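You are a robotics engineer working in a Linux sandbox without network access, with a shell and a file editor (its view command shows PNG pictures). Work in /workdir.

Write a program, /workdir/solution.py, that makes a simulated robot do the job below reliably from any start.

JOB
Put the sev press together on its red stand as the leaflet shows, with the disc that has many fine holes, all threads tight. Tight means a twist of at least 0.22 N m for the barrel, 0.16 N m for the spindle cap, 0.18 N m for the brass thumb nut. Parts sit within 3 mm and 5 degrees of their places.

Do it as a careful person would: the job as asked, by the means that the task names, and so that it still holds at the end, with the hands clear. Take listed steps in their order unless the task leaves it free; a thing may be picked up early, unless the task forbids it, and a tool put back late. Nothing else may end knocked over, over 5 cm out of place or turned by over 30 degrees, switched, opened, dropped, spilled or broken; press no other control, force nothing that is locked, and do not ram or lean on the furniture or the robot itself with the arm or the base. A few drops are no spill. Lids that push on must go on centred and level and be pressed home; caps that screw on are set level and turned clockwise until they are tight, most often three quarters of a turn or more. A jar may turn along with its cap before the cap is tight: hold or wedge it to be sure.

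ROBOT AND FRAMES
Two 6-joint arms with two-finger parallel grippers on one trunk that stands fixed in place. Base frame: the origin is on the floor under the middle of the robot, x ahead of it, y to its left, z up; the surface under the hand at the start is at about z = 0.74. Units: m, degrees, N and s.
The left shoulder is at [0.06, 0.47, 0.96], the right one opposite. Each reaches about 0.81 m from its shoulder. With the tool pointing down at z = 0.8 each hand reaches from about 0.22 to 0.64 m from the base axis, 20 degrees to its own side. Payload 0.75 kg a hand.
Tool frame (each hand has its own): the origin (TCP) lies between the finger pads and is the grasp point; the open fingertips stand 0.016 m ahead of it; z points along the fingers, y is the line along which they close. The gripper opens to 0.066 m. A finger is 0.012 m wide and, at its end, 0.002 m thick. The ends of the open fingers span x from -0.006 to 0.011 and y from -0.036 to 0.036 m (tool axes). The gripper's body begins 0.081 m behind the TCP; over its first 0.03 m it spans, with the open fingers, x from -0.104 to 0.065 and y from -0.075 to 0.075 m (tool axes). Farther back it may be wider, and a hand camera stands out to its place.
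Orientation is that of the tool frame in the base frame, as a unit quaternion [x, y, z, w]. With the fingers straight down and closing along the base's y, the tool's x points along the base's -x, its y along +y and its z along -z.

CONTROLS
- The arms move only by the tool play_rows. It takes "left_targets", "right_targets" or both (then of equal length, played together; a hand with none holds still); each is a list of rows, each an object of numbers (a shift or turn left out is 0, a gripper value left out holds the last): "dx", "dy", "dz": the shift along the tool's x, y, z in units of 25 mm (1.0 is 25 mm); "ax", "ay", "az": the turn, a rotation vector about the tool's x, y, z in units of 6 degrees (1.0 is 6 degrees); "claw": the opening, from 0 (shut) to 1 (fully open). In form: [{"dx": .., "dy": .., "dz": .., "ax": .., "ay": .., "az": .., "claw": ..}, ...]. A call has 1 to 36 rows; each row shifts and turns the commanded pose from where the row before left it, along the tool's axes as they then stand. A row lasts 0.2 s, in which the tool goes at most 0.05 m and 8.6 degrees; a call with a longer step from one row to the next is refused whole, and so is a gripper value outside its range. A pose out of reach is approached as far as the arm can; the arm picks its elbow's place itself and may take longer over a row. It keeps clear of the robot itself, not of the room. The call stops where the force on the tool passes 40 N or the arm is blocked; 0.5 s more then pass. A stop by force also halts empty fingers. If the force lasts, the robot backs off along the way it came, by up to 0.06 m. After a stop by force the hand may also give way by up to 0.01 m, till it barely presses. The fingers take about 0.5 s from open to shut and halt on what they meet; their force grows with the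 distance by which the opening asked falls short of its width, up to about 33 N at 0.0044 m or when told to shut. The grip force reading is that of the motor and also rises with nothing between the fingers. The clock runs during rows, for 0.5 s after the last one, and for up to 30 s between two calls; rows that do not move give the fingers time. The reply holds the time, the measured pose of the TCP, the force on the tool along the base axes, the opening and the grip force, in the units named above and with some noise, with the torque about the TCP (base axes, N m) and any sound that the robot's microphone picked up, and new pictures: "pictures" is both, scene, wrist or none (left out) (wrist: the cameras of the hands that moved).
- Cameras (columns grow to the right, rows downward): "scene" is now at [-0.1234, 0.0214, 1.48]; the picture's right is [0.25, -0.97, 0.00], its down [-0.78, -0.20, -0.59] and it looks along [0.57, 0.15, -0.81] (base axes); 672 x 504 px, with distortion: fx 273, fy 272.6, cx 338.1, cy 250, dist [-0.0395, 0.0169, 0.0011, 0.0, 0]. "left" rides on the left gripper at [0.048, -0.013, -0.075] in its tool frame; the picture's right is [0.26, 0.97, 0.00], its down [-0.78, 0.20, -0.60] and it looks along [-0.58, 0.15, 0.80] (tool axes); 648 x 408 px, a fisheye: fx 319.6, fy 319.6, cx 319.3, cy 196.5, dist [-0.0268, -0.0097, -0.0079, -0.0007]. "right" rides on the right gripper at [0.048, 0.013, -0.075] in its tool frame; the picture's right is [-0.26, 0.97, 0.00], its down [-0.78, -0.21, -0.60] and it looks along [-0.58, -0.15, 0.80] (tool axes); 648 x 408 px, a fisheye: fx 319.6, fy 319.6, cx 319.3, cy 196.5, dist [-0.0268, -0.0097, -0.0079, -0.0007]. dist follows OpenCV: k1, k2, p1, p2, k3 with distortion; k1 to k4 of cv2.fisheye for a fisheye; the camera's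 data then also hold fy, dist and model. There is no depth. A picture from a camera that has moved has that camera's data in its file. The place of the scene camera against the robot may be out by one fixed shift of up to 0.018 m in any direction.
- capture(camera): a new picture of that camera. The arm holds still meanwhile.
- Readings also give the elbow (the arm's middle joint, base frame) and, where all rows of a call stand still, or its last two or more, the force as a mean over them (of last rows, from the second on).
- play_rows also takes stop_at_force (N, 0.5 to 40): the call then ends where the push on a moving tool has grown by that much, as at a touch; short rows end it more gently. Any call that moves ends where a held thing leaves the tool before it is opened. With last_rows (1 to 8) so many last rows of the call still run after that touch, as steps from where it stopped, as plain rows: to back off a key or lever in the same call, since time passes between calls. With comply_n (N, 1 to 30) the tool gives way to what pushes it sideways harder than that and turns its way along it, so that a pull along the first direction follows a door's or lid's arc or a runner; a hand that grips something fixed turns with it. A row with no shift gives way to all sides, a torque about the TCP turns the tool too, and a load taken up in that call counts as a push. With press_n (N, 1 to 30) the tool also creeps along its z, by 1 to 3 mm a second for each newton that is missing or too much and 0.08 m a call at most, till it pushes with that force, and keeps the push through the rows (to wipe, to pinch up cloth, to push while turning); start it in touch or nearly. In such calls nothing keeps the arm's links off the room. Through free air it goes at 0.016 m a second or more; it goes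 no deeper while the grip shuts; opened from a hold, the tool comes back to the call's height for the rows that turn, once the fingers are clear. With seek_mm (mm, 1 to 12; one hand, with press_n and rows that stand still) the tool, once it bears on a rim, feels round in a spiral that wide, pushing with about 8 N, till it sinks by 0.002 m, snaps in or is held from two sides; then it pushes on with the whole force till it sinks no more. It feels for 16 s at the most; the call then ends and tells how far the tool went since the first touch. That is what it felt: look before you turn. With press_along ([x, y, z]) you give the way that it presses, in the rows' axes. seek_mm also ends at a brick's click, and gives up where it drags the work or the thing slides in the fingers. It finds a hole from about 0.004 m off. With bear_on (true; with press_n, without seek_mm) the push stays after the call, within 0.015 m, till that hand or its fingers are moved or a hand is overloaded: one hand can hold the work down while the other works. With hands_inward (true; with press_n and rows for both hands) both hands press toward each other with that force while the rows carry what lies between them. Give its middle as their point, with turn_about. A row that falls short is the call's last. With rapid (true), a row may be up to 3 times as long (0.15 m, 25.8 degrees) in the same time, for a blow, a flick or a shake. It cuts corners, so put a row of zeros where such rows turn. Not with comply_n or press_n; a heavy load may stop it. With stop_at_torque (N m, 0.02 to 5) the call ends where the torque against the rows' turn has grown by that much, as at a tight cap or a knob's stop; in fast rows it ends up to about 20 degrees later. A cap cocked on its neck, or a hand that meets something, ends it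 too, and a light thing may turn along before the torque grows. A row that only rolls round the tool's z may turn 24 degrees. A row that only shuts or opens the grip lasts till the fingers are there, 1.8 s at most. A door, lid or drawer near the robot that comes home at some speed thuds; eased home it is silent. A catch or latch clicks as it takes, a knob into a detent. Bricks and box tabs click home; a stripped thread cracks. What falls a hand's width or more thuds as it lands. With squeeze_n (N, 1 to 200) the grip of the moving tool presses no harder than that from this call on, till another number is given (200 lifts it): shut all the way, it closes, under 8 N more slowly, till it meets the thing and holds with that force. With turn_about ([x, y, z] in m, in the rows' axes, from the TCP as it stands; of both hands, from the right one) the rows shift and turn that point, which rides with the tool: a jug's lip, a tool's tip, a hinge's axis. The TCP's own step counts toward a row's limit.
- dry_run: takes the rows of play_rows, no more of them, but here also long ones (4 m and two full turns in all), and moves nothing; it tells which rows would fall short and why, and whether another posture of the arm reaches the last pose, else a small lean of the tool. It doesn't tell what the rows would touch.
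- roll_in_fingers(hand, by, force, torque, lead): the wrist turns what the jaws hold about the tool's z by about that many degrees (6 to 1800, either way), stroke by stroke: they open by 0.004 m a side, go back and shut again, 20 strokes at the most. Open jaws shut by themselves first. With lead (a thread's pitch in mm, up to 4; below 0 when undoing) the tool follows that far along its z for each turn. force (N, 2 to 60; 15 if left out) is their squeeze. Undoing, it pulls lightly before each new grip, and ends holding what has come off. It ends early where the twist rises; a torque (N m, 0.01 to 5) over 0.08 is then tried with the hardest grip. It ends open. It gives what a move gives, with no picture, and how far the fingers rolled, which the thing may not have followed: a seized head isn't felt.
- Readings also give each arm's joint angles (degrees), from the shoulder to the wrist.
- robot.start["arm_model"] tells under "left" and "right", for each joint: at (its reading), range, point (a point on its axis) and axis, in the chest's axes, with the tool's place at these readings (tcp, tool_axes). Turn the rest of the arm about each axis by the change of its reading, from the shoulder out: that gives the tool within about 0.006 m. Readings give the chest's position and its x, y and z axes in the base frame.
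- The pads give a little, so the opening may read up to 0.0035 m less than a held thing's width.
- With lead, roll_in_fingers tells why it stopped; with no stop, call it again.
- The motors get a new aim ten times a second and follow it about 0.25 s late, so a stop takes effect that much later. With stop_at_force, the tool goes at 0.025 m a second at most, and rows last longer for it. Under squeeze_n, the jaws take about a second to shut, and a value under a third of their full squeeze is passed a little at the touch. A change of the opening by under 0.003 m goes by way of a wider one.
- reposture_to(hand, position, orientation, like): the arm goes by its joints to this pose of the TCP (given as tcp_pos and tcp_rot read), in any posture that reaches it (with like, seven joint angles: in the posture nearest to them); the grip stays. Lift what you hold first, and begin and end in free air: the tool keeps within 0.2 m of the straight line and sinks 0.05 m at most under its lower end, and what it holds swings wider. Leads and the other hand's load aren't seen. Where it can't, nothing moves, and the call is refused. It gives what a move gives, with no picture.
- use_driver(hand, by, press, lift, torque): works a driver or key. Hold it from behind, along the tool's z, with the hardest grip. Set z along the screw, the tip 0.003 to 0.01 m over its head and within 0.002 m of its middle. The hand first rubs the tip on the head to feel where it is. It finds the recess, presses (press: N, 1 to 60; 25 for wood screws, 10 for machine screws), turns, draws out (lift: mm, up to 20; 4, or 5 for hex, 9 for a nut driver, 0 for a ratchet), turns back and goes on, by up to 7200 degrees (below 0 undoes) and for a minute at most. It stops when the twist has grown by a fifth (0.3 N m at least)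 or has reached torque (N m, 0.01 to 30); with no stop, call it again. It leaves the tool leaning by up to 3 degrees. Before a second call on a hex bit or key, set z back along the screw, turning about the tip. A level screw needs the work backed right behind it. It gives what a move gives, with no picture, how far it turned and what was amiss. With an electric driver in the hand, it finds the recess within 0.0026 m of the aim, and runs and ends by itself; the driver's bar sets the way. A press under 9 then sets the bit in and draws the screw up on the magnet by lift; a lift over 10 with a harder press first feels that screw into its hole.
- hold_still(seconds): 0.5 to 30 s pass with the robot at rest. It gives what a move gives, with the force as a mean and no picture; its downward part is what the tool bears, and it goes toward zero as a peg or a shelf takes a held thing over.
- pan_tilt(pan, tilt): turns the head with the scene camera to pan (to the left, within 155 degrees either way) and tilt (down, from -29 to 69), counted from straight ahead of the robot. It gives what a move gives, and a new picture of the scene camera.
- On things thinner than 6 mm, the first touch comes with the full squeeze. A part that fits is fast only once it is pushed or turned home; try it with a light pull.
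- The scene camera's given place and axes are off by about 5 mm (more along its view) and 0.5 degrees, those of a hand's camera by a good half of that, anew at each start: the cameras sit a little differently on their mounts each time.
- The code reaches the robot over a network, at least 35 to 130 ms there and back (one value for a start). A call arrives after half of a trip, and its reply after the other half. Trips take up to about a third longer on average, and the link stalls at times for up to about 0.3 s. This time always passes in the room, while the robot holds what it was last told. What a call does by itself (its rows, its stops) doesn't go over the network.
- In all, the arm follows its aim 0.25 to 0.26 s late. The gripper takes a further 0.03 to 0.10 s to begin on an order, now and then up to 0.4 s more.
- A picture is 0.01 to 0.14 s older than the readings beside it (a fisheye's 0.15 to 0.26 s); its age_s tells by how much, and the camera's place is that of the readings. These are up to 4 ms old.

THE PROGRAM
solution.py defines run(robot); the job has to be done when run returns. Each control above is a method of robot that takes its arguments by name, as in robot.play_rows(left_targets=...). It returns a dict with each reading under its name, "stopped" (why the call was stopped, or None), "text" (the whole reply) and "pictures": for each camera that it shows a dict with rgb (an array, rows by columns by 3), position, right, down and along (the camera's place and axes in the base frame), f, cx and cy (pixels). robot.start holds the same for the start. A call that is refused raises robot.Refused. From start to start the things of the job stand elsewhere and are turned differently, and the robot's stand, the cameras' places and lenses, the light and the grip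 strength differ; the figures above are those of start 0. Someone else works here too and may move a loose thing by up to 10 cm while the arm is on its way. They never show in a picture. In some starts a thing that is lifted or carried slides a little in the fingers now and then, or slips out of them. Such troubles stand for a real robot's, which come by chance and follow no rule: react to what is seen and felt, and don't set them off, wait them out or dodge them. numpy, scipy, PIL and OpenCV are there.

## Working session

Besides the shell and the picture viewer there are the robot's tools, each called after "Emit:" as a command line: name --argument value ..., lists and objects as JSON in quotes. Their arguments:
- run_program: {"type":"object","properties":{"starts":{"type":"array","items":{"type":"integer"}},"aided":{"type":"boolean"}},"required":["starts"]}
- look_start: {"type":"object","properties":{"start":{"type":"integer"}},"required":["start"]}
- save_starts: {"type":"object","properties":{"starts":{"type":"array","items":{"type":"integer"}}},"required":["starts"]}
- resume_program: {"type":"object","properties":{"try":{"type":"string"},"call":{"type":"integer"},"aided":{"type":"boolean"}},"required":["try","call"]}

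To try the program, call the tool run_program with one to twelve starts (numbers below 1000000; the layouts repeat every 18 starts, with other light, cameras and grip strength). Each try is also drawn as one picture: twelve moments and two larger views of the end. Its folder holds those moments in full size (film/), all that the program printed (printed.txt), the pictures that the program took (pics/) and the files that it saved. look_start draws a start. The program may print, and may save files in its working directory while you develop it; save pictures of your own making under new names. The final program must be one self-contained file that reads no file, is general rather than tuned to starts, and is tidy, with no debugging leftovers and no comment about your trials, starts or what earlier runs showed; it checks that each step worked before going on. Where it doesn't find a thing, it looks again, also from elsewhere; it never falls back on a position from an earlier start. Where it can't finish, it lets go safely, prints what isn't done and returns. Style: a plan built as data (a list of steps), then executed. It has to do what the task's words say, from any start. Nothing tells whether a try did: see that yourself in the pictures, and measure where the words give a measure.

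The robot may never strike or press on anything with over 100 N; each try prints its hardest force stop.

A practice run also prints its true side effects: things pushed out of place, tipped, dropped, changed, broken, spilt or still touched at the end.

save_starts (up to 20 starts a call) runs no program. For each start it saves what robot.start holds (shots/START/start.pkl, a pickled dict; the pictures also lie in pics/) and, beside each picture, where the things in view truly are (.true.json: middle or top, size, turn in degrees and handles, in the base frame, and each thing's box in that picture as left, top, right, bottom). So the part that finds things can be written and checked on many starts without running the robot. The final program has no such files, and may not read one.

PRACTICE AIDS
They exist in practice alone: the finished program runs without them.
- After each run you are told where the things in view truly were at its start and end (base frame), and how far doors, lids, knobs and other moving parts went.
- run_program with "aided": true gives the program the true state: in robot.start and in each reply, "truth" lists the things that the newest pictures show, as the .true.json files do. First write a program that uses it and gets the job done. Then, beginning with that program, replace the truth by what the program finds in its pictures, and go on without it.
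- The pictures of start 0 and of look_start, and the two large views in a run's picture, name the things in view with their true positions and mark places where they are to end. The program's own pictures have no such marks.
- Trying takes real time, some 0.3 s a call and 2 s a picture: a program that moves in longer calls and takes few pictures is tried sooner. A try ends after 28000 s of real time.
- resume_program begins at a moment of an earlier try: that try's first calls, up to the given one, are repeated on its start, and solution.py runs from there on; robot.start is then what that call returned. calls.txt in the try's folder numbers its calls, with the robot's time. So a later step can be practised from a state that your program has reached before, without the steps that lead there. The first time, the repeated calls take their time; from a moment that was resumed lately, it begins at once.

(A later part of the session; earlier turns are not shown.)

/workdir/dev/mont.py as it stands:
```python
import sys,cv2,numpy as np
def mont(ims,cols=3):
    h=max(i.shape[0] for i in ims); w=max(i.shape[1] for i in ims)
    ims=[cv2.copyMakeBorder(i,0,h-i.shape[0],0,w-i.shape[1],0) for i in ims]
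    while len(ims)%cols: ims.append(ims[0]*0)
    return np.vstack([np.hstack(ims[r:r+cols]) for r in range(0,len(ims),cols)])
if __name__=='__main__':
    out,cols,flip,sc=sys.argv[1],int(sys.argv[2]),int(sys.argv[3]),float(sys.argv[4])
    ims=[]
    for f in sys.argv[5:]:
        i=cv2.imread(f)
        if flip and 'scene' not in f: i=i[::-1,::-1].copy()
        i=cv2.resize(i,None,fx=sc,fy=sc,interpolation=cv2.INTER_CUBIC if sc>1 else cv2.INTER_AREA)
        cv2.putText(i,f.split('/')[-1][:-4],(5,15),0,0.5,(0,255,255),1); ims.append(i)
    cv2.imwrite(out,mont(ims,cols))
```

```bash
cd /workdir/dev; cat v0.py
```

```text
import numpy as np, cv2, pickle, time
from scipy.spatial import ConvexHull
from scipy.spatial.transform import Rotation
np.set_printoptions(precision=4, suppress=True, linewidth=200)
MM=1e-3
def frame(R=None,p=(0,0,0)):
    T=np.eye(4); T[:3,3]=p
    if R is not None: T[:3,:3]=R
    return T
def turn(v): return cv2.Rodrigues(np.asarray(v,float))[0]
def rz(d): return turn([0,0,np.radians(d)])
def nudge(x): return frame(turn(x[3:6]),x[:3])
def moved(T,P): return P@T[:3,:3].T+T[:3,3]
inv=np.linalg.inv
class Solid:
    def __init__(s,stuff,points,hole=None):
        s.stuff,s.hole=stuff,hole
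        s.points=np.asarray(points,float)*MM
        hull=ConvexHull(s.points)
        s.planes=hull.equations[np.unique(hull.equations.round(5),axis=0,return_index=True)[1]]
        face,corner=np.nonzero(hull.neighbors>np.arange(len(hull.simplices))[:,None])
        sides=np.stack([hull.equations[face],hull.equations[hull.neighbors[face,corner]]],1)
        ends=np.stack([hull.simplices[face,(corner+k)%3] for k in (1,2)],1)
        bend=(sides[:,0,:3]*sides[:,1,:3]).sum(1)
        real=bend<0.9999
        s.sides,s.ends,s.sharp=sides[real],ends[real],bend[real]<0.8
    def span(s,eye,rays):
        slope=rays@s.planes[:,:3].T
        slope[np.abs(slope)<1e-12]=1e-12
        t=-(s.planes[:,:3]@eye+s.planes[:,3])/slope
        return np.where(slope<0,t,-np.inf).max(1),np.where(slope>0,t,np.inf).min(1)
    def depth(s,eye,rays):
        near,far=s.span(eye,rays)
        if s.hole:
            a,b=s.hole.span(eye,rays)
            near=np.where((a<=near+1e-7)&(near<b),b+1e-6,near)
        return np.where((near<far)&(near>0),near,np.inf)
    def edges(s,eye,gap):
        facing=s.sides[:,:,:3]@eye+s.sides[:,:,3]>0
        ends=s.ends[s.sharp|((facing[:,0]!=facing[:,1])&(s.stuff is not None))]
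        a,b=s.points[ends[:,0]],s.points[ends[:,1]]
        n=np.maximum(1,np.round(np.linalg.norm(b-a,axis=1)/gap)).astype(int)
        k=np.repeat(np.arange(len(n)),n)
        u=(np.arange(n.sum())-(np.cumsum(n)-n)[k]+0.5)/n[k]
        s.dbg=(ends[k],u)
        return a[k]+(b-a)[k]*u[:,None],(b-a)[k]/n[k,None]
def lathe(*rings,n=40,at=(0,0)):
    a=np.arange(n)*2*np.pi/n
    return [(at[0]+d/2/np.cos(np.pi/n)*np.cos(t),at[1]+d/2/np.cos(np.pi/n)*np.sin(t),z) for d,z in rings for t in a]
def rod(d,z0,z1,**k): return lathe((d,z0),(d,z1),**k)
def box(sx,sy,z0,z1,at=(0,0)): return [(at[0]+i*sx/2,at[1]+j*sy/2,z) for i in(-1,1) for j in(-1,1) for z in(z0,z1)]
def hole(p): return Solid(None,p)
def soft(x,lo,hi): return np.clip((x-lo)/(hi-lo),0,1)
class Picture:
    def __init__(s,shot):
        s.shot=shot
        s.read=frame(Rotation.from_matrix(np.c_[shot['right'],shot['down'],shot['along']]).as_matrix(),shot['position'])
        s.f=np.array([shot['f'],shot.get('fy',shot['f'])]); s.c=np.array([shot['cx'],shot['cy']]); s.k=shot['dist']; s.fish=shot['model']=='fisheye'
        rgb=shot['rgb'].astype(np.float32)
        s.rgb=cv2.GaussianBlur(rgb,(0,0),0.7)*(180/np.percentile(rgb,85))
        r,g,b=np.moveaxis(np.log(s.rgb+12),2,0)
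        u,v=r-g,g-b
        s.maps={'red':soft(u-np.maximum(v,0)*1.2,0.12,0.4),'brass':soft(v,0.22,0.5)*soft(u,-0.2,0.0),'dark':soft(-s.rgb.max(2),-110,-60)}
        h,w=u.shape; y,x=np.mgrid[:h,:w]
        s.valid=((np.hypot(x-s.c[0],y-s.c[1])<(318 if s.fish else 1e4))&(x>1)&(y>1)&(x<w-2)&(y<h-2)).astype(np.float32)
    def pixels(s,P):
        x,y,z=np.moveaxis(P,-1,0); k=s.k
        if s.fish:
            r=np.hypot(x,y)+1e-12; t=np.minimum(np.arctan2(r,z),1.4); q=t*t
            d=t*(1+q*(k[0]+q*(k[1]+q*(k[2]+q*k[3]))))/r; x,y=x*d,y*d
        else:
            z=np.maximum(z,1e-3); x,y=x/z,y/z; q=x*x+y*y; d=1+q*(k[0]+q*(k[1]+q*k[4]))
            x,y=x*d+2*k[2]*x*y+k[3]*(q+2*x*x),y*d+k[2]*(q+2*y*y)+2*k[3]*x*y
        return np.stack([x,y],-1)*s.f+s.c
def sample(img,px):
    p=px.reshape(px.shape[0],-1,2).astype(np.float32)
    return cv2.remap(img,p,None,cv2.INTER_LINEAR).reshape(px.shape[:-1]+img.shape[2:])
def cast(scene,P):
    """scene: list of (solids, T cam<-obj)"""
    rays=P/np.linalg.norm(P,axis=1)[:,None]
    D=[];names=[]
    for solids,T in scene:
        eye=inv(T)[:3,3]; r=rays@T[:3,:3]
        for so in solids: D.append(so.depth(eye,r)); names.append(so.stuff)
    D=np.array(D+[np.full(len(P),9.)])
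    return D.min(0),np.array(names+[''])[D.argmin(0)]
def outline(pic,solids,T,others=(),gap_px=5):
    eye=inv(T)[:3,3]; gap=gap_px*np.linalg.norm(eye-solids[0].points.mean(0))/pic.f[0]
    bodies=[b for so in solids for b in (so,so.hole) if b]
    E=[b.edges(eye,gap) for b in bodies]
    off=np.cumsum([0]+[len(b.points) for b in bodies])
    ids=np.vstack([np.c_[b.dbg[0]+o,b.dbg[1]] for b,o in zip(bodies,off)])
    X,A=np.vstack([e[0] for e in E]),np.vstack([e[1] for e in E])
    P=moved(T,X); A=A@T[:3,:3].T; dist=np.linalg.norm(P,axis=1)
    side=np.cross(P,A); side*=(dist/pic.f[0]/np.linalg.norm(side,axis=1))[:,None]
    scene=[(solids,T)]+list(others)
    n=len(P); d,name=cast(scene,np.vstack([P,P-.15*side,P+.15*side,P-4*side,P+4*side])); d=d.reshape(5,n); name=name.reshape(5,n)
    px=pic.pixels(P); t=pic.pixels(P+A/2)-pic.pixels(P-A/2); ln=np.linalg.norm(t,axis=1); N=t[:,::-1]*[1,-1]/ln[:,None]
    N*=np.sign(((pic.pixels(P+side)-px)*N).sum(1))[:,None]
    ok=(d[0]>dist-0.0004)&(sample(pic.valid,px)>0.99)
    if solids[0].stuff!='finger': ok&=(name!='finger').all(0)
    rim=(name[1]!=name[2])|(np.abs(d[1]-d[2])>0.012)
    ok&=rim|((name[3]==name[4])&(np.abs(d[3]-d[4])<0.02))
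    return dict(X=X[ok],px=px[ok],N=N[ok],a=name[1][ok],b=name[2][ok],len=ln[ok],ids=ids[ok],jump=np.abs(d[1]-d[2])[ok])
def profile(pic,o,reach,step=0.5):
    d=np.arange(-reach-3,reach+3.01,step); N=o['N']; t=N[:,::-1]*[1,-1]
    line=o['px'][:,None]+d[None,:,None]*N[:,None]
    line=line[:,:,None]+np.array([-1.5,0,1.5])[None,None,:,None]*t[:,None,None]
    col=sample(pic.rgb,line).mean(2); line=line[:,:,1]
    m=int(3/step); e=int(round(1/step))
    g=np.linalg.norm(col[:,m+e:len(d)-m+e]-col[:,m-e:len(d)-m-e],axis=2)/2
    agree=np.zeros_like(g); known=np.zeros(len(g))
    for name,mp in pic.maps.items():
        sg=(o['a']==name)*1.-(o['b']==name)
        if sg.any():
            v=sample(mp,line); agree+=sg[:,None]*(v[:,:-2*m]-v[:,2*m:]); known+=np.abs(sg)
    v=sample(pic.valid,line); g*=(v[:,:-2*m]*v[:,2*m:])>0.99
    agree=np.where(known[:,None]>0,np.clip(agree/np.maximum(known,1)[:,None]*2,0.1,1),0.5)
    return d[m:-m],g,agree
def match(pic,o,reach):
    d,g,agree=profile(pic,o,reach)
    peak=np.zeros(g.shape,bool); peak[:,1:-1]=(g[:,1:-1]>=g[:,:-2])&(g[:,1:-1]>g[:,2:])
    sc=peak*agree*g/(g+12)*np.exp(-0.5*(d/reach)**2)
    k=np.clip(sc.argmax(1),1,len(d)-2); i=np.arange(len(k))
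    a,b,c=g[i,k-1],g[i,k],g[i,k+1]
    off=d[k]+np.clip((a-c)/np.minimum(2*(a-2*b+c),-1e-6),-.5,.5)*(d[1]-d[0])
    o['at']=o['px']+off[:,None]*o['N']; o['w']=sc[i,k]*(b>2)*np.minimum(o['len']/4,1); o['off']=off
    return o
def solve(res,x,sig,iters=4,scale=1.0,x0=None):
    x0=np.zeros_like(x) if x0 is None else x0
    for _ in range(iters):
        r,w=res(x); J=np.stack([(res(x+e*1e-6)[0]-r)/1e-6 for e in np.eye(len(x))],1)
        w=w/(1+(r/scale)**2)**2
        H=J.T@(J*w[:,None])+np.diag(1/sig**2)
        x=x-np.linalg.solve(H,J.T@(w*r)+(x-x0)/sig**2)
    return x,H
def draw(pic,os,sc=2,crop=None):
    im=cv2.resize(np.clip(pic.rgb,0,255).astype(np.uint8)[:,:,::-1],None,fx=sc,fy=sc,interpolation=cv2.INTER_CUBIC)
    for o in os:
        for p,off,w in zip(o['px'],o.get('off',o['len']*0),o.get('w',o['len'])):
            cv2.circle(im,tuple((((p+.5)*sc-.5)*16).astype(int)),16,(0,255,0) if abs(off)<0.8 and w>0 else (255,0,255),-1,cv2.LINE_AA,4)
    if crop:
        c=np.vstack([o['px'] for o in os]); c=((c.min(0)+c.max(0))/2*sc) if len(c) else np.array([300,200.])*sc
        im=cv2.getRectSubPix(im,crop,tuple(map(float,c.round())))
    return im[::-1,::-1].copy() if pic.fish else im
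def fingers(w):
    out=[]
    for s in(-1,1):
        blade=[(9.5,0,16.5),(1.5,0,15.5),(9.2,1.6,16.5),(1.5,1.6,15.5),(26,0,-60),(26,30,-60),(-16,0,-60),(-16,8,-60)]
        knuckle=[(25.5+6.5*np.cos(a),y,-54.5+6.5*np.sin(a)) for a in np.arange(12)*np.pi/6 for y in (0,27)]
        foot=[(x,y,z) for x in(-16,26) for y in(0,27) for z in(-60,-90)]
        out+=[Solid('finger',(np.array(p)+[0,w/2/MM,0])*[1,s,1]) for p in(blade,knuckle,foot)]
    return out
MOUNT={h:frame(Rotation.from_matrix(np.array([[.2563*s,.9666,0],[-.7754,.2053*s,-.5971],[-.577,.1533*s,.8022]]).T).as_matrix(),[.0482,-.0128*s,-.0746]) for h,s in(('left',1),('right',-1))}
class Chain:
    def __init__(s,model,chest=(0,0,.96)):
        k=[0,1,3,4,5,6]
        s.at=np.radians(model['at'])[k]; s.limits=np.radians(model['range'])[k]
        s.points=np.array(model['point'])[k]+chest; s.axes=np.array(model['axis'])[k]; s.axes/=np.linalg.norm(s.axes,axis=1)[:,None]
        s.tool=frame(Rotation.from_matrix(np.array(model['tool_axes']).T).as_matrix(),np.array(model['tcp'])+chest)
    def links(s,q):
        T=np.eye(4); A=[];P=[]
        for axis,point,a in zip(s.axes,s.points,q-s.at):
            A.append(T[:3,:3]@axis); P.append(moved(T,point))
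            R=turn(axis*a); T=T@frame(R,point-R@point)
        return T@s.tool,np.array(A),np.array(P)
    def pose(s,q): return s.links(q)[0]
    def joints(s,T,q):
        q=np.array(q,float)
        for _ in range(60):
            F,A,P=s.links(q)
            e=np.r_[T[:3,3]-F[:3,3],Rotation.from_matrix(T[:3,:3]@F[:3,:3].T).as_rotvec()]
            if np.abs(e).max()<1e-7: return q
            J=np.c_[np.cross(A,F[:3,3]-P),A].T
            d=np.linalg.solve(J.T@J+1e-7*np.eye(6),J.T@e)
            q+=d*min(1,0.35/np.abs(d).max()); q[2]=max(q[2],0.22)
def vec(T): return np.r_[T[:3,3],Rotation.from_matrix(T[:3,:3]).as_rotvec()]
def jq(last,h): return np.radians(last[h+'_joint angles'])[[0,1,3,4,5,6]]

def slab(sx,sy,z0,z1,r,at=(0,0)):
    return [p for a in np.radians([0,30,60,90]) for p in box(sx-2*r*(1-np.cos(a)),sy-2*r*(1-np.cos(a)),z0+r-r*np.sin(a),z1-r+r*np.sin(a),at)]
```

```bash
cd /workdir/dev; cat base0.py; echo ------; cat a7.py; echo ------; cat a8.py; echo -----; cat a6.py
```

```text
import numpy as np, cv2, pickle, time
from scipy.spatial.transform import Rotation as Rot
np.set_printoptions(precision=4, suppress=True, linewidth=200)
DOWN = np.diag([-1.,1.,-1.])
def Rz(d): return Rot.from_euler('z',d,degrees=True).as_matrix()
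def Ry(d): return Rot.from_euler('y',d,degrees=True).as_matrix()
def Rx(d): return Rot.from_euler('x',d,degrees=True).as_matrix()
class Bot:
    def __init__(s, robot):
        s.r=robot; s.last=robot.start; s.log=[]
        s.cmd={h:s.pose(h) for h in('left','right')}
    def pose(s,h):
        return np.array(s.last[h+'_tcp_pos']), Rot.from_quat(s.last[h+'_tcp_rot']).as_matrix()
    def rows(s,p0,R0,p1,R1,step=0.04,turn=8,claw=None):
        rv=Rot.from_matrix(R0.T@R1).as_rotvec()
        n=max(1,int(np.ceil(max(np.linalg.norm(p1-p0)/step,np.degrees(np.linalg.norm(rv))/turn))))
        out=[];R=R0
        for i in range(n):
            d=R.T@(p1-p0)/n/0.025; a=np.degrees(rv)/n/6
            r=dict(dx=d[0],dy=d[1],dz=d[2],ax=a[0],ay=a[1],az=a[2])
            if claw is not None: r['claw']=claw
            out.append({k:float(v) for k,v in r.items()}); R=R@Rot.from_rotvec(rv/n).as_matrix()
        return out
    def play(s,h,rows,**k):
        s.last=s.r.play_rows(**{h+'_targets':rows},**k); return s.last
    def go(s,h,p,R=None,step=0.04,turn=8,claw=None,frm='cmd',still=0,**k):
        p0,R0=s.cmd[h] if frm=='cmd' else s.pose(h)
        p=np.array(p,float); R=R0 if R is None else R
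        rows=s.rows(p0,R0,p,R,step,turn,claw)+[{'dx':0.}]*still
        for i in range(0,len(rows),36): s.play(h,rows[i:i+36],**k)
        s.cmd[h]=(p,R); s.show(h)
    def show(s,h,tag=''):
        p,R=s.cmd[h]; q,Q=s.pose(h)
        print(tag,h,'t',s.last['time_s'],'cmd',p,'err mm',((q-p)*1e3).round(1),'rot',np.degrees(Rot.from_matrix(Q@R.T).as_rotvec()).round(1),'F',s.last[h+'_contact_force'],'T',s.last[h+'_torque'],'w',s.last[h+'_width'],s.last[h+'_grasp_force'],'q',s.last[h+'_joint angles'],s.last['stopped'])
    def cap(s,c,tag=''):
        r=s.r.capture(camera=c); s.log.append((tag,c,r,s.last)); return r
    def save(s): pickle.dump((s.r.start,s.log),open('log.pkl','wb'))
------
import sys; sys.path.insert(0,'dev')
from dims import *
from mont import mont
def fing(d,w):
    out=[]
    for s in(-1,1):
        blade=[(d['xa'],0,d['za']),(d['xb'],0,d['zb']),(d['xa'],d['t'],d['za']),(d['xb'],d['t'],d['zb']),(d['xc'],d['yi'],-60),(d['xc'],d['yc'],-60),(d['xd'],d['yi'],-60),(d['xd'],12,-60)]
        knuckle=[(d['kx']+d['kr']*np.cos(a),y,d['kz']+d['kr']*np.sin(a)) for a in np.arange(20)*np.pi/10 for y in (6,d['ky'])]
        foot=[(x,y,z) for x in(-16,26) for y in(7,27) for z in(-60,-90)]
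        out+=[Solid(n,(np.array(p)+[0,w/2/MM+d['g'],0])*[1,s,1]) for n,p in(('finger',blade),('finger',knuckle),('foot',foot))]
    return out
D=dict(xa=9.5,za=16.5,xb=0,zb=15.5,t=1.6,xc=26,yc=30,xd=-25,kx=25.5,kz=-54.5,kr=6.5,ky=25,g=0,yi=7)
G=[]
for s in range(18):
    d=pickle.load(open(f'shots/{s}/start.pkl','rb'))
    for h in MOUNT:
        g=dict(s=s,h=h,x=np.zeros(6),v=[(Picture(d['pictures'][h]),0.066)])
        if s in(5,7,10): g['v']+=[(Picture(l[2]['pictures'][h]),l[3][h+'_width']) for l in pickle.load(open(f'runs/005_start{s}/log.pkl','rb'))[1] if l[0]=='finger' and l[1]==h and l[3][h+'_width']>0.01]
        for p,w in g['v']: p.maps={'finger':1-np.log(p.rgb[...,0]+p.rgb[...,1]+20)/1.5}
        G.append(g)
sig=np.r_[[.003]*3,[.004]*3]
TT=lambda g,x: inv(MOUNT[g['h']]@nudge(x))
fr=[k for k in D]
for reach,free in [(30,[]),(20,[]),(10,[]),(10,fr),(8,fr),(5,fr)]+[(3,fr)]*5:
    H=np.eye(len(free)); gg=np.zeros(len(free)); keep=[]
    P0=allpts(fing(D,.06)); dP=[(allpts(fing({**D,k:D[k]+0.01},.06))-P0)/0.01 for k in free]
    for g in G:
        A=np.diag(1/sig**2); a=g['x']/sig**2; B=np.zeros((6,len(free))); g['o']=[]; rs=[]
        for pic,wd in g['v']:
            f=lambda x,X: ((pic.pixels(moved(TT(g,x),X))-o['at'])*o['N']).sum(1)
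            x=g['x']; o=match(pic,outline(pic,fing(D,wd),TT(g,x)),reach); g['o'].append(o)
            r=f(x,o['X']); i,j,u=o['ids'].T; i=i.astype(int); j=j.astype(int); u=u[:,None]
            Jp=np.stack([(f(x+e*1e-6,o['X'])-r)/1e-6 for e in np.eye(6)],1)
            Jd=np.array([(f(x,o['X']+(d[i]*(1-u)+d[j]*u)*0.01)-r)/0.01 for d in dP]).reshape(len(free),len(r)).T
            o['w']*=((o['a']=='')|(o['b']==''))&(o['a']!='foot')&(o['b']!='foot')
            w=o['w']/(1+(r/max(1,reach/3))**2)**2*np.where(o['X'][:,2]>-.04,.3,.03); rs.append(np.sqrt((w*r*r).sum()/w.sum()))
            A+=Jp.T@(Jp*w[:,None]); B+=Jp.T@(Jd*w[:,None]); a+=Jp.T@(w*r); H+=Jd.T@(Jd*w[:,None]); gg+=Jd.T@(w*r)
        H-=B.T@np.linalg.solve(A,B); gg-=B.T@np.linalg.solve(A,a); keep.append((A,B,a)); g['rms']=np.mean(rs)
    dd=-np.linalg.solve(H,gg) if free else np.zeros(0)
    for k,d in zip(free,dd): D[k]+=d
    for g,(A,B,a) in zip(G,keep): g['x']=g['x']-np.linalg.solve(A,a+B@dd)
print({k:round(float(D[k]),2) for k in D})
for g in G:
    if g['s'] in(0,5,7,10): print(g['s'],g['h'],'%.2f'%g['rms'],(g['x'][:3]*1e3).round(1),np.degrees(g['x'][3:]).round(2))
for h in MOUNT: X=np.array([g['x'] for g in G if g['h']==h]); print(h,X.mean(0),X.std(0))
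print(np.round([g['rms'] for g in G],2))
cv2.imwrite('pics/m.png',mont([draw(G[i]['v'][k][0],[G[i]['o'][k]],1.4) for i,k in ((10,1),(11,3))],2))
------
import sys; sys.path.insert(0,'dev')
from dims import *
from mont import mont
st,log=pickle.load(open(f'runs/004_start7/log.pkl','rb'))
OFF={'left':[-0.19,0.42,-0.29,1.83,-1.78,-1.33],'right':[0,0,0,-1.7,1.0,-4.8]}
MN={'left':[1,-.9,3.7],'right':[1.7,-1.2,-.4]}
models={
'catch pan':(lambda d:[Solid('steel',lathe((d['d0'],0),(d['d1'],d['h'])),hole(lathe((d['d0']-2*d['t'],d['f']),(d['d1']-2*d['t'],d['h'])))),Solid('dark',box(d['w'],d['y1']-50,d['z0'],d['z1'],at=(0,-(d['y1']+50)/2)))],dict(d0=96,d1=101,h=22,t=1.5,f=2,w=18,y1=97.5,z0=12,z1=20),['d1'],[0,.0235,0]),
'six-sided ring':(lambda d:[Solid('brass',rod(d['af'],d['l'],d['h'],n=6),hole(rod(d['bore'],d['l'],d['h']))),Solid('brass',rod(d['af'],0,d['l'],n=6),hole(rod(d['hole'],0,d['l'])))],dict(af=58,h=16,l=3,bore=51,hole=42),['af'],[0,0,0]),
'barrel':(lambda d:[Solid('brass',rod(d['d'],0,d['h']),hole(rod(d['b'],0,d['h'])))],dict(d=50,h=88,b=45),['d'],[0,0,0]),
'piston':(lambda d:[Solid('steel',rod(d['d'],0,d['t'])),Solid('steel',rod(d['s'],d['t'],d['h']))],dict(d=43,t=8,s=14,h=32),['d'],[0,0,0]),
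'cross handle':(lambda d:[Solid('brass',box(d['l'],d['w'],7-d['t']/2,7+d['t']/2),hole(box(d['s'],d['s'],7-d['t']/2,7+d['t']/2)))]+[Solid('wood',slab(d['L']/2-d['l']/2,20,0,14,4,at=(s*(d['L']+d['l'])/4,0))) for s in(-1,1)],dict(l=68,w=18,t=8,s=10,L=124),['L'],[0,0,0]),
'brass thumb nut':(lambda d:[Solid('brass',lathe((d['d'],d['z0']),(d['d'],d['z1']),(d['dt'],18))),Solid('brass',rod(d['hub'],0,d['z0']))],dict(d=26,z0=4,z1=15,dt=10,hub=14),['d'],[0,0,0]),
'spindle cap':(lambda d:[Solid('brass',lathe((d['d'],0),(d['d'],d['z1']),(d['d2'],d['z2']))),Solid('brass',rod(d['hub'],d['z2'],d['z3'])),Solid('steel',rod(d['sp'],d['z3'],d['z4'],n=16)),Solid('steel',rod(d['col'],d['z4'],d['z5'],n=16)),Solid('steel',box(d['sq'],d['sq'],d['z5'],d['z6'])),Solid('steel',rod(d['st'],d['z6'],d['h'],n=16))],dict(d=58,z1=13,d2=54,z2=16,hub=20,z3=24,sp=10,z4=66,col=17,z5=69,sq=8,z6=77,st=6,h=87),['d'],[0,0,0]),
}
ims=[]
for name,(model,D,fix,c0) in models.items():
    V=[]
    for tag,h,r,last in log:
        if tag!=name and not (name=='spindle cap' and tag=='brass thumb nut') and not (name=='six-sided ring' and tag=='cross handle'): continue
        t=[t for t in r['truth'] if t['name']==name]
        if not t: continue
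        t=t[0]; W=frame(rz(t['yaw']),[*t['centre'][:2],t['foot_top_z'][0]])@frame(None,c0)
        pic=Picture(r['pictures'][h]); C=Chain(st['arm_model'][h]); M=MOUNT[h]@frame(None,np.array(MN[h])*MM)
        q=C.joints(pic.read@inv(MOUNT[h]),jq(last,h)); T=inv(C.pose(q+np.radians(OFF[h]))@M)@W; oth=[(fingers(0.063),inv(M))]
        v=dict(pic=pic,T=T,T0=T,oth=oth,sig=np.r_[.005,.005,.002,.015,.015,.03]); V.append(v)
    wf=lambda o:np.where(o['a']!=o['b'],1,0.3)
    fitdims(model,dict(D),V,fix,reaches=(15,10,8,5),sigd=1e-4,wf=lambda o:(o['a']!=o['b'])*1.,verbose=False)
    print(name,len(V),end=' '); fitdims(model,D,V,[k for k in D if k not in fix],wf=wf)
    sc={'catch pan':1.6,'barrel':2,'cross handle':2,'six-sided ring':3,'brass thumb nut':4}.get(name,3)
    ims+=[draw(v['pic'],[v['o']],sc,(490,400)) for v in (V[0],V[3] if name=='spindle cap' else V[-1])]
    if name=='spindle cap': ims+=[draw(v['pic'],[v['o']],sc,(490,400)) for v in V[-2:]]
cv2.imwrite('pics/m.png',mont(ims,4))
-----
import sys; sys.path.insert(0,'dev')
from a3 import *
from dims import *
def stand(d):
    return [Solid('red',slab(d['bx'],d['by'],0,d['zb'],d['r'],at=(0,d['bat']))),Solid('red',box(d['tx'],d['ty'],d['z0'],d['z1']),hole(rod(d['hd'],d['z0'],d['z1']))),
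      Solid('red',rod(d['ho'],d['z1'],d['z2'],n=6),hole(rod(d['hi'],d['z1'],d['z2'],n=6))),Solid('red',box(d['sx'],d['sy'],d['zb'],d['sz'],at=(0,d['sat'])))]+[Solid('steel',rod(d['pd'],d['zb'],d['z0'],at=(s*d['px'],0),n=16)) for s in(-1,1)]
D=dict(bat=0,bx=150,by=132,r=2,zb=6,tx=144,ty=80,z0=60,z1=66,hd=44,ho=68,hi=60.5,z2=72,sx=60,sy=6,sz=16,sat=54,pd=14,px=62)
Ts=pickle.load(open('dev/standT2.pkl','rb')); BA=None
oth=[(fingers(0.062),inv(MOUNT['left']))]; M=MOUNT['left']
G=[]
for s,x0 in [(7,[0,-.13,-.6,1.72,-1.47,-1.5]),(5,[0,-.2,.1,-.2,.83,5.3]),(10,[-.8,0,-.3,3.7,-.76,-.6])]:
    st,log=pickle.load(open(f'runs/005_start{s}/log.pkl','rb')); log=[l for l in log if l[0]=='stand'][::2]
    if s==7: log+=[l for l in pickle.load(open(f'runs/004_start7/log.pkl','rb'))[1] if l[0]=='stand']
    t=[t for t in st['truth'] if t['name']=='press stand'][0]
    W=frame(rz(t['yaw']),[*t['centre'][:2],0.74]); C=Chain(st['arm_model']['left'])
    pics=[Picture(l[2]['pictures']['left']) for l in log]
    G.append(dict(W=W,C=C,pics=pics,Q=[C.joints(p.read@inv(M),jq(l[3],'left')) for p,l in zip(pics,log)],x=np.r_[np.radians(x0),np.zeros(9),.0]))
def TT(g,q,x): return inv(g['C'].pose(q+x[:6])@M@nudge(x[6:12]))@g['W']@nudge([x[12],x[13],0,0,0,x[14]])
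sig=np.r_[[.05]*6,[.003]*3,[.005]*3,.0005,.0005,.005,1e-5]
for reach,free in [(20,[]),(10,[]),(5,[]),(3,[])]+[(3,[k for k in D if k not in('bx','by','r')])]*5:
    S=stand(D); P0=allpts(S); dP=[(allpts(stand({**D,k:D[k]+0.01}))-P0)/0.01 for k in free]
    H=np.eye(len(free)); gg=np.zeros(len(free)); keep=[]
    for g in G:
        A=np.diag(1/sig**2); a=g['x']/sig**2; B=np.zeros((16,len(free))); g['o']=[]; rs=[]
        for pic,q in zip(g['pics'],g['Q']):
            def f(x,X):
                pic.f=np.ones(2)*319.6*(1+x[15]); return ((pic.pixels(moved(TT(g,q,x),X))-o['at'])*o['N']).sum(1)
            x=g['x']; pic.f=np.ones(2)*319.6*(1+x[15]); o=match(pic,outline(pic,S,TT(g,q,x),oth),reach); g['o'].append(o)
            r=f(x,o['X']); i,j,u=o['ids'].T; i=i.astype(int); j=j.astype(int); u=u[:,None]
            Jp=np.stack([(f(x+e*1e-6,o['X'])-r)/1e-6 for e in np.eye(16)],1)
            Jd=np.array([(f(x,o['X']+(d[i]*(1-u)+d[j]*u)*0.01)-r)/0.01 for d in dP]).reshape(len(free),len(r)).T
            w=o['w']/(1+(r/max(1,reach/3))**2)**2*np.where(o['a']!=o['b'],1,0.3*(reach<4)); rs.append(np.sqrt((w*r*r).sum()/w.sum()))
            A+=Jp.T@(Jp*w[:,None]); B+=Jp.T@(Jd*w[:,None]); a+=Jp.T@(w*r); H+=Jd.T@(Jd*w[:,None]); gg+=Jd.T@(w*r)
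        H-=B.T@np.linalg.solve(A,B); gg-=B.T@np.linalg.solve(A,a); keep.append((A,B,a)); g['rms']=np.mean(rs)
    dd=-np.linalg.solve(H,gg) if free else np.zeros(0)
    for k,d in zip(free,dd): D[k]+=d
    for g,(A,B,a) in zip(G,keep): g['x']=g['x']-np.linalg.solve(A,a+B@dd)
    if reach==3:
      if not free or 1:
        out=['%.3f'%g['rms']+' off %s mount %s %s f %.4f'%(np.degrees(g['x'][:6]).round(2),(g['x'][6:9]*1e3).round(1),np.degrees(g['x'][9:12]).round(2),g['x'][15]) for g in G]
        if not free: print('\n'.join(out))
print({k:round(float(D[k]),2) for k in D}); print('\n'.join(out))
g=G[0]
cv2.imwrite('pics/m.png',mont([draw(g['pics'][k],[g['o'][k]],2.2,(660,480)) for k in (-5,-3,-2,-1,3,8)],3))
```

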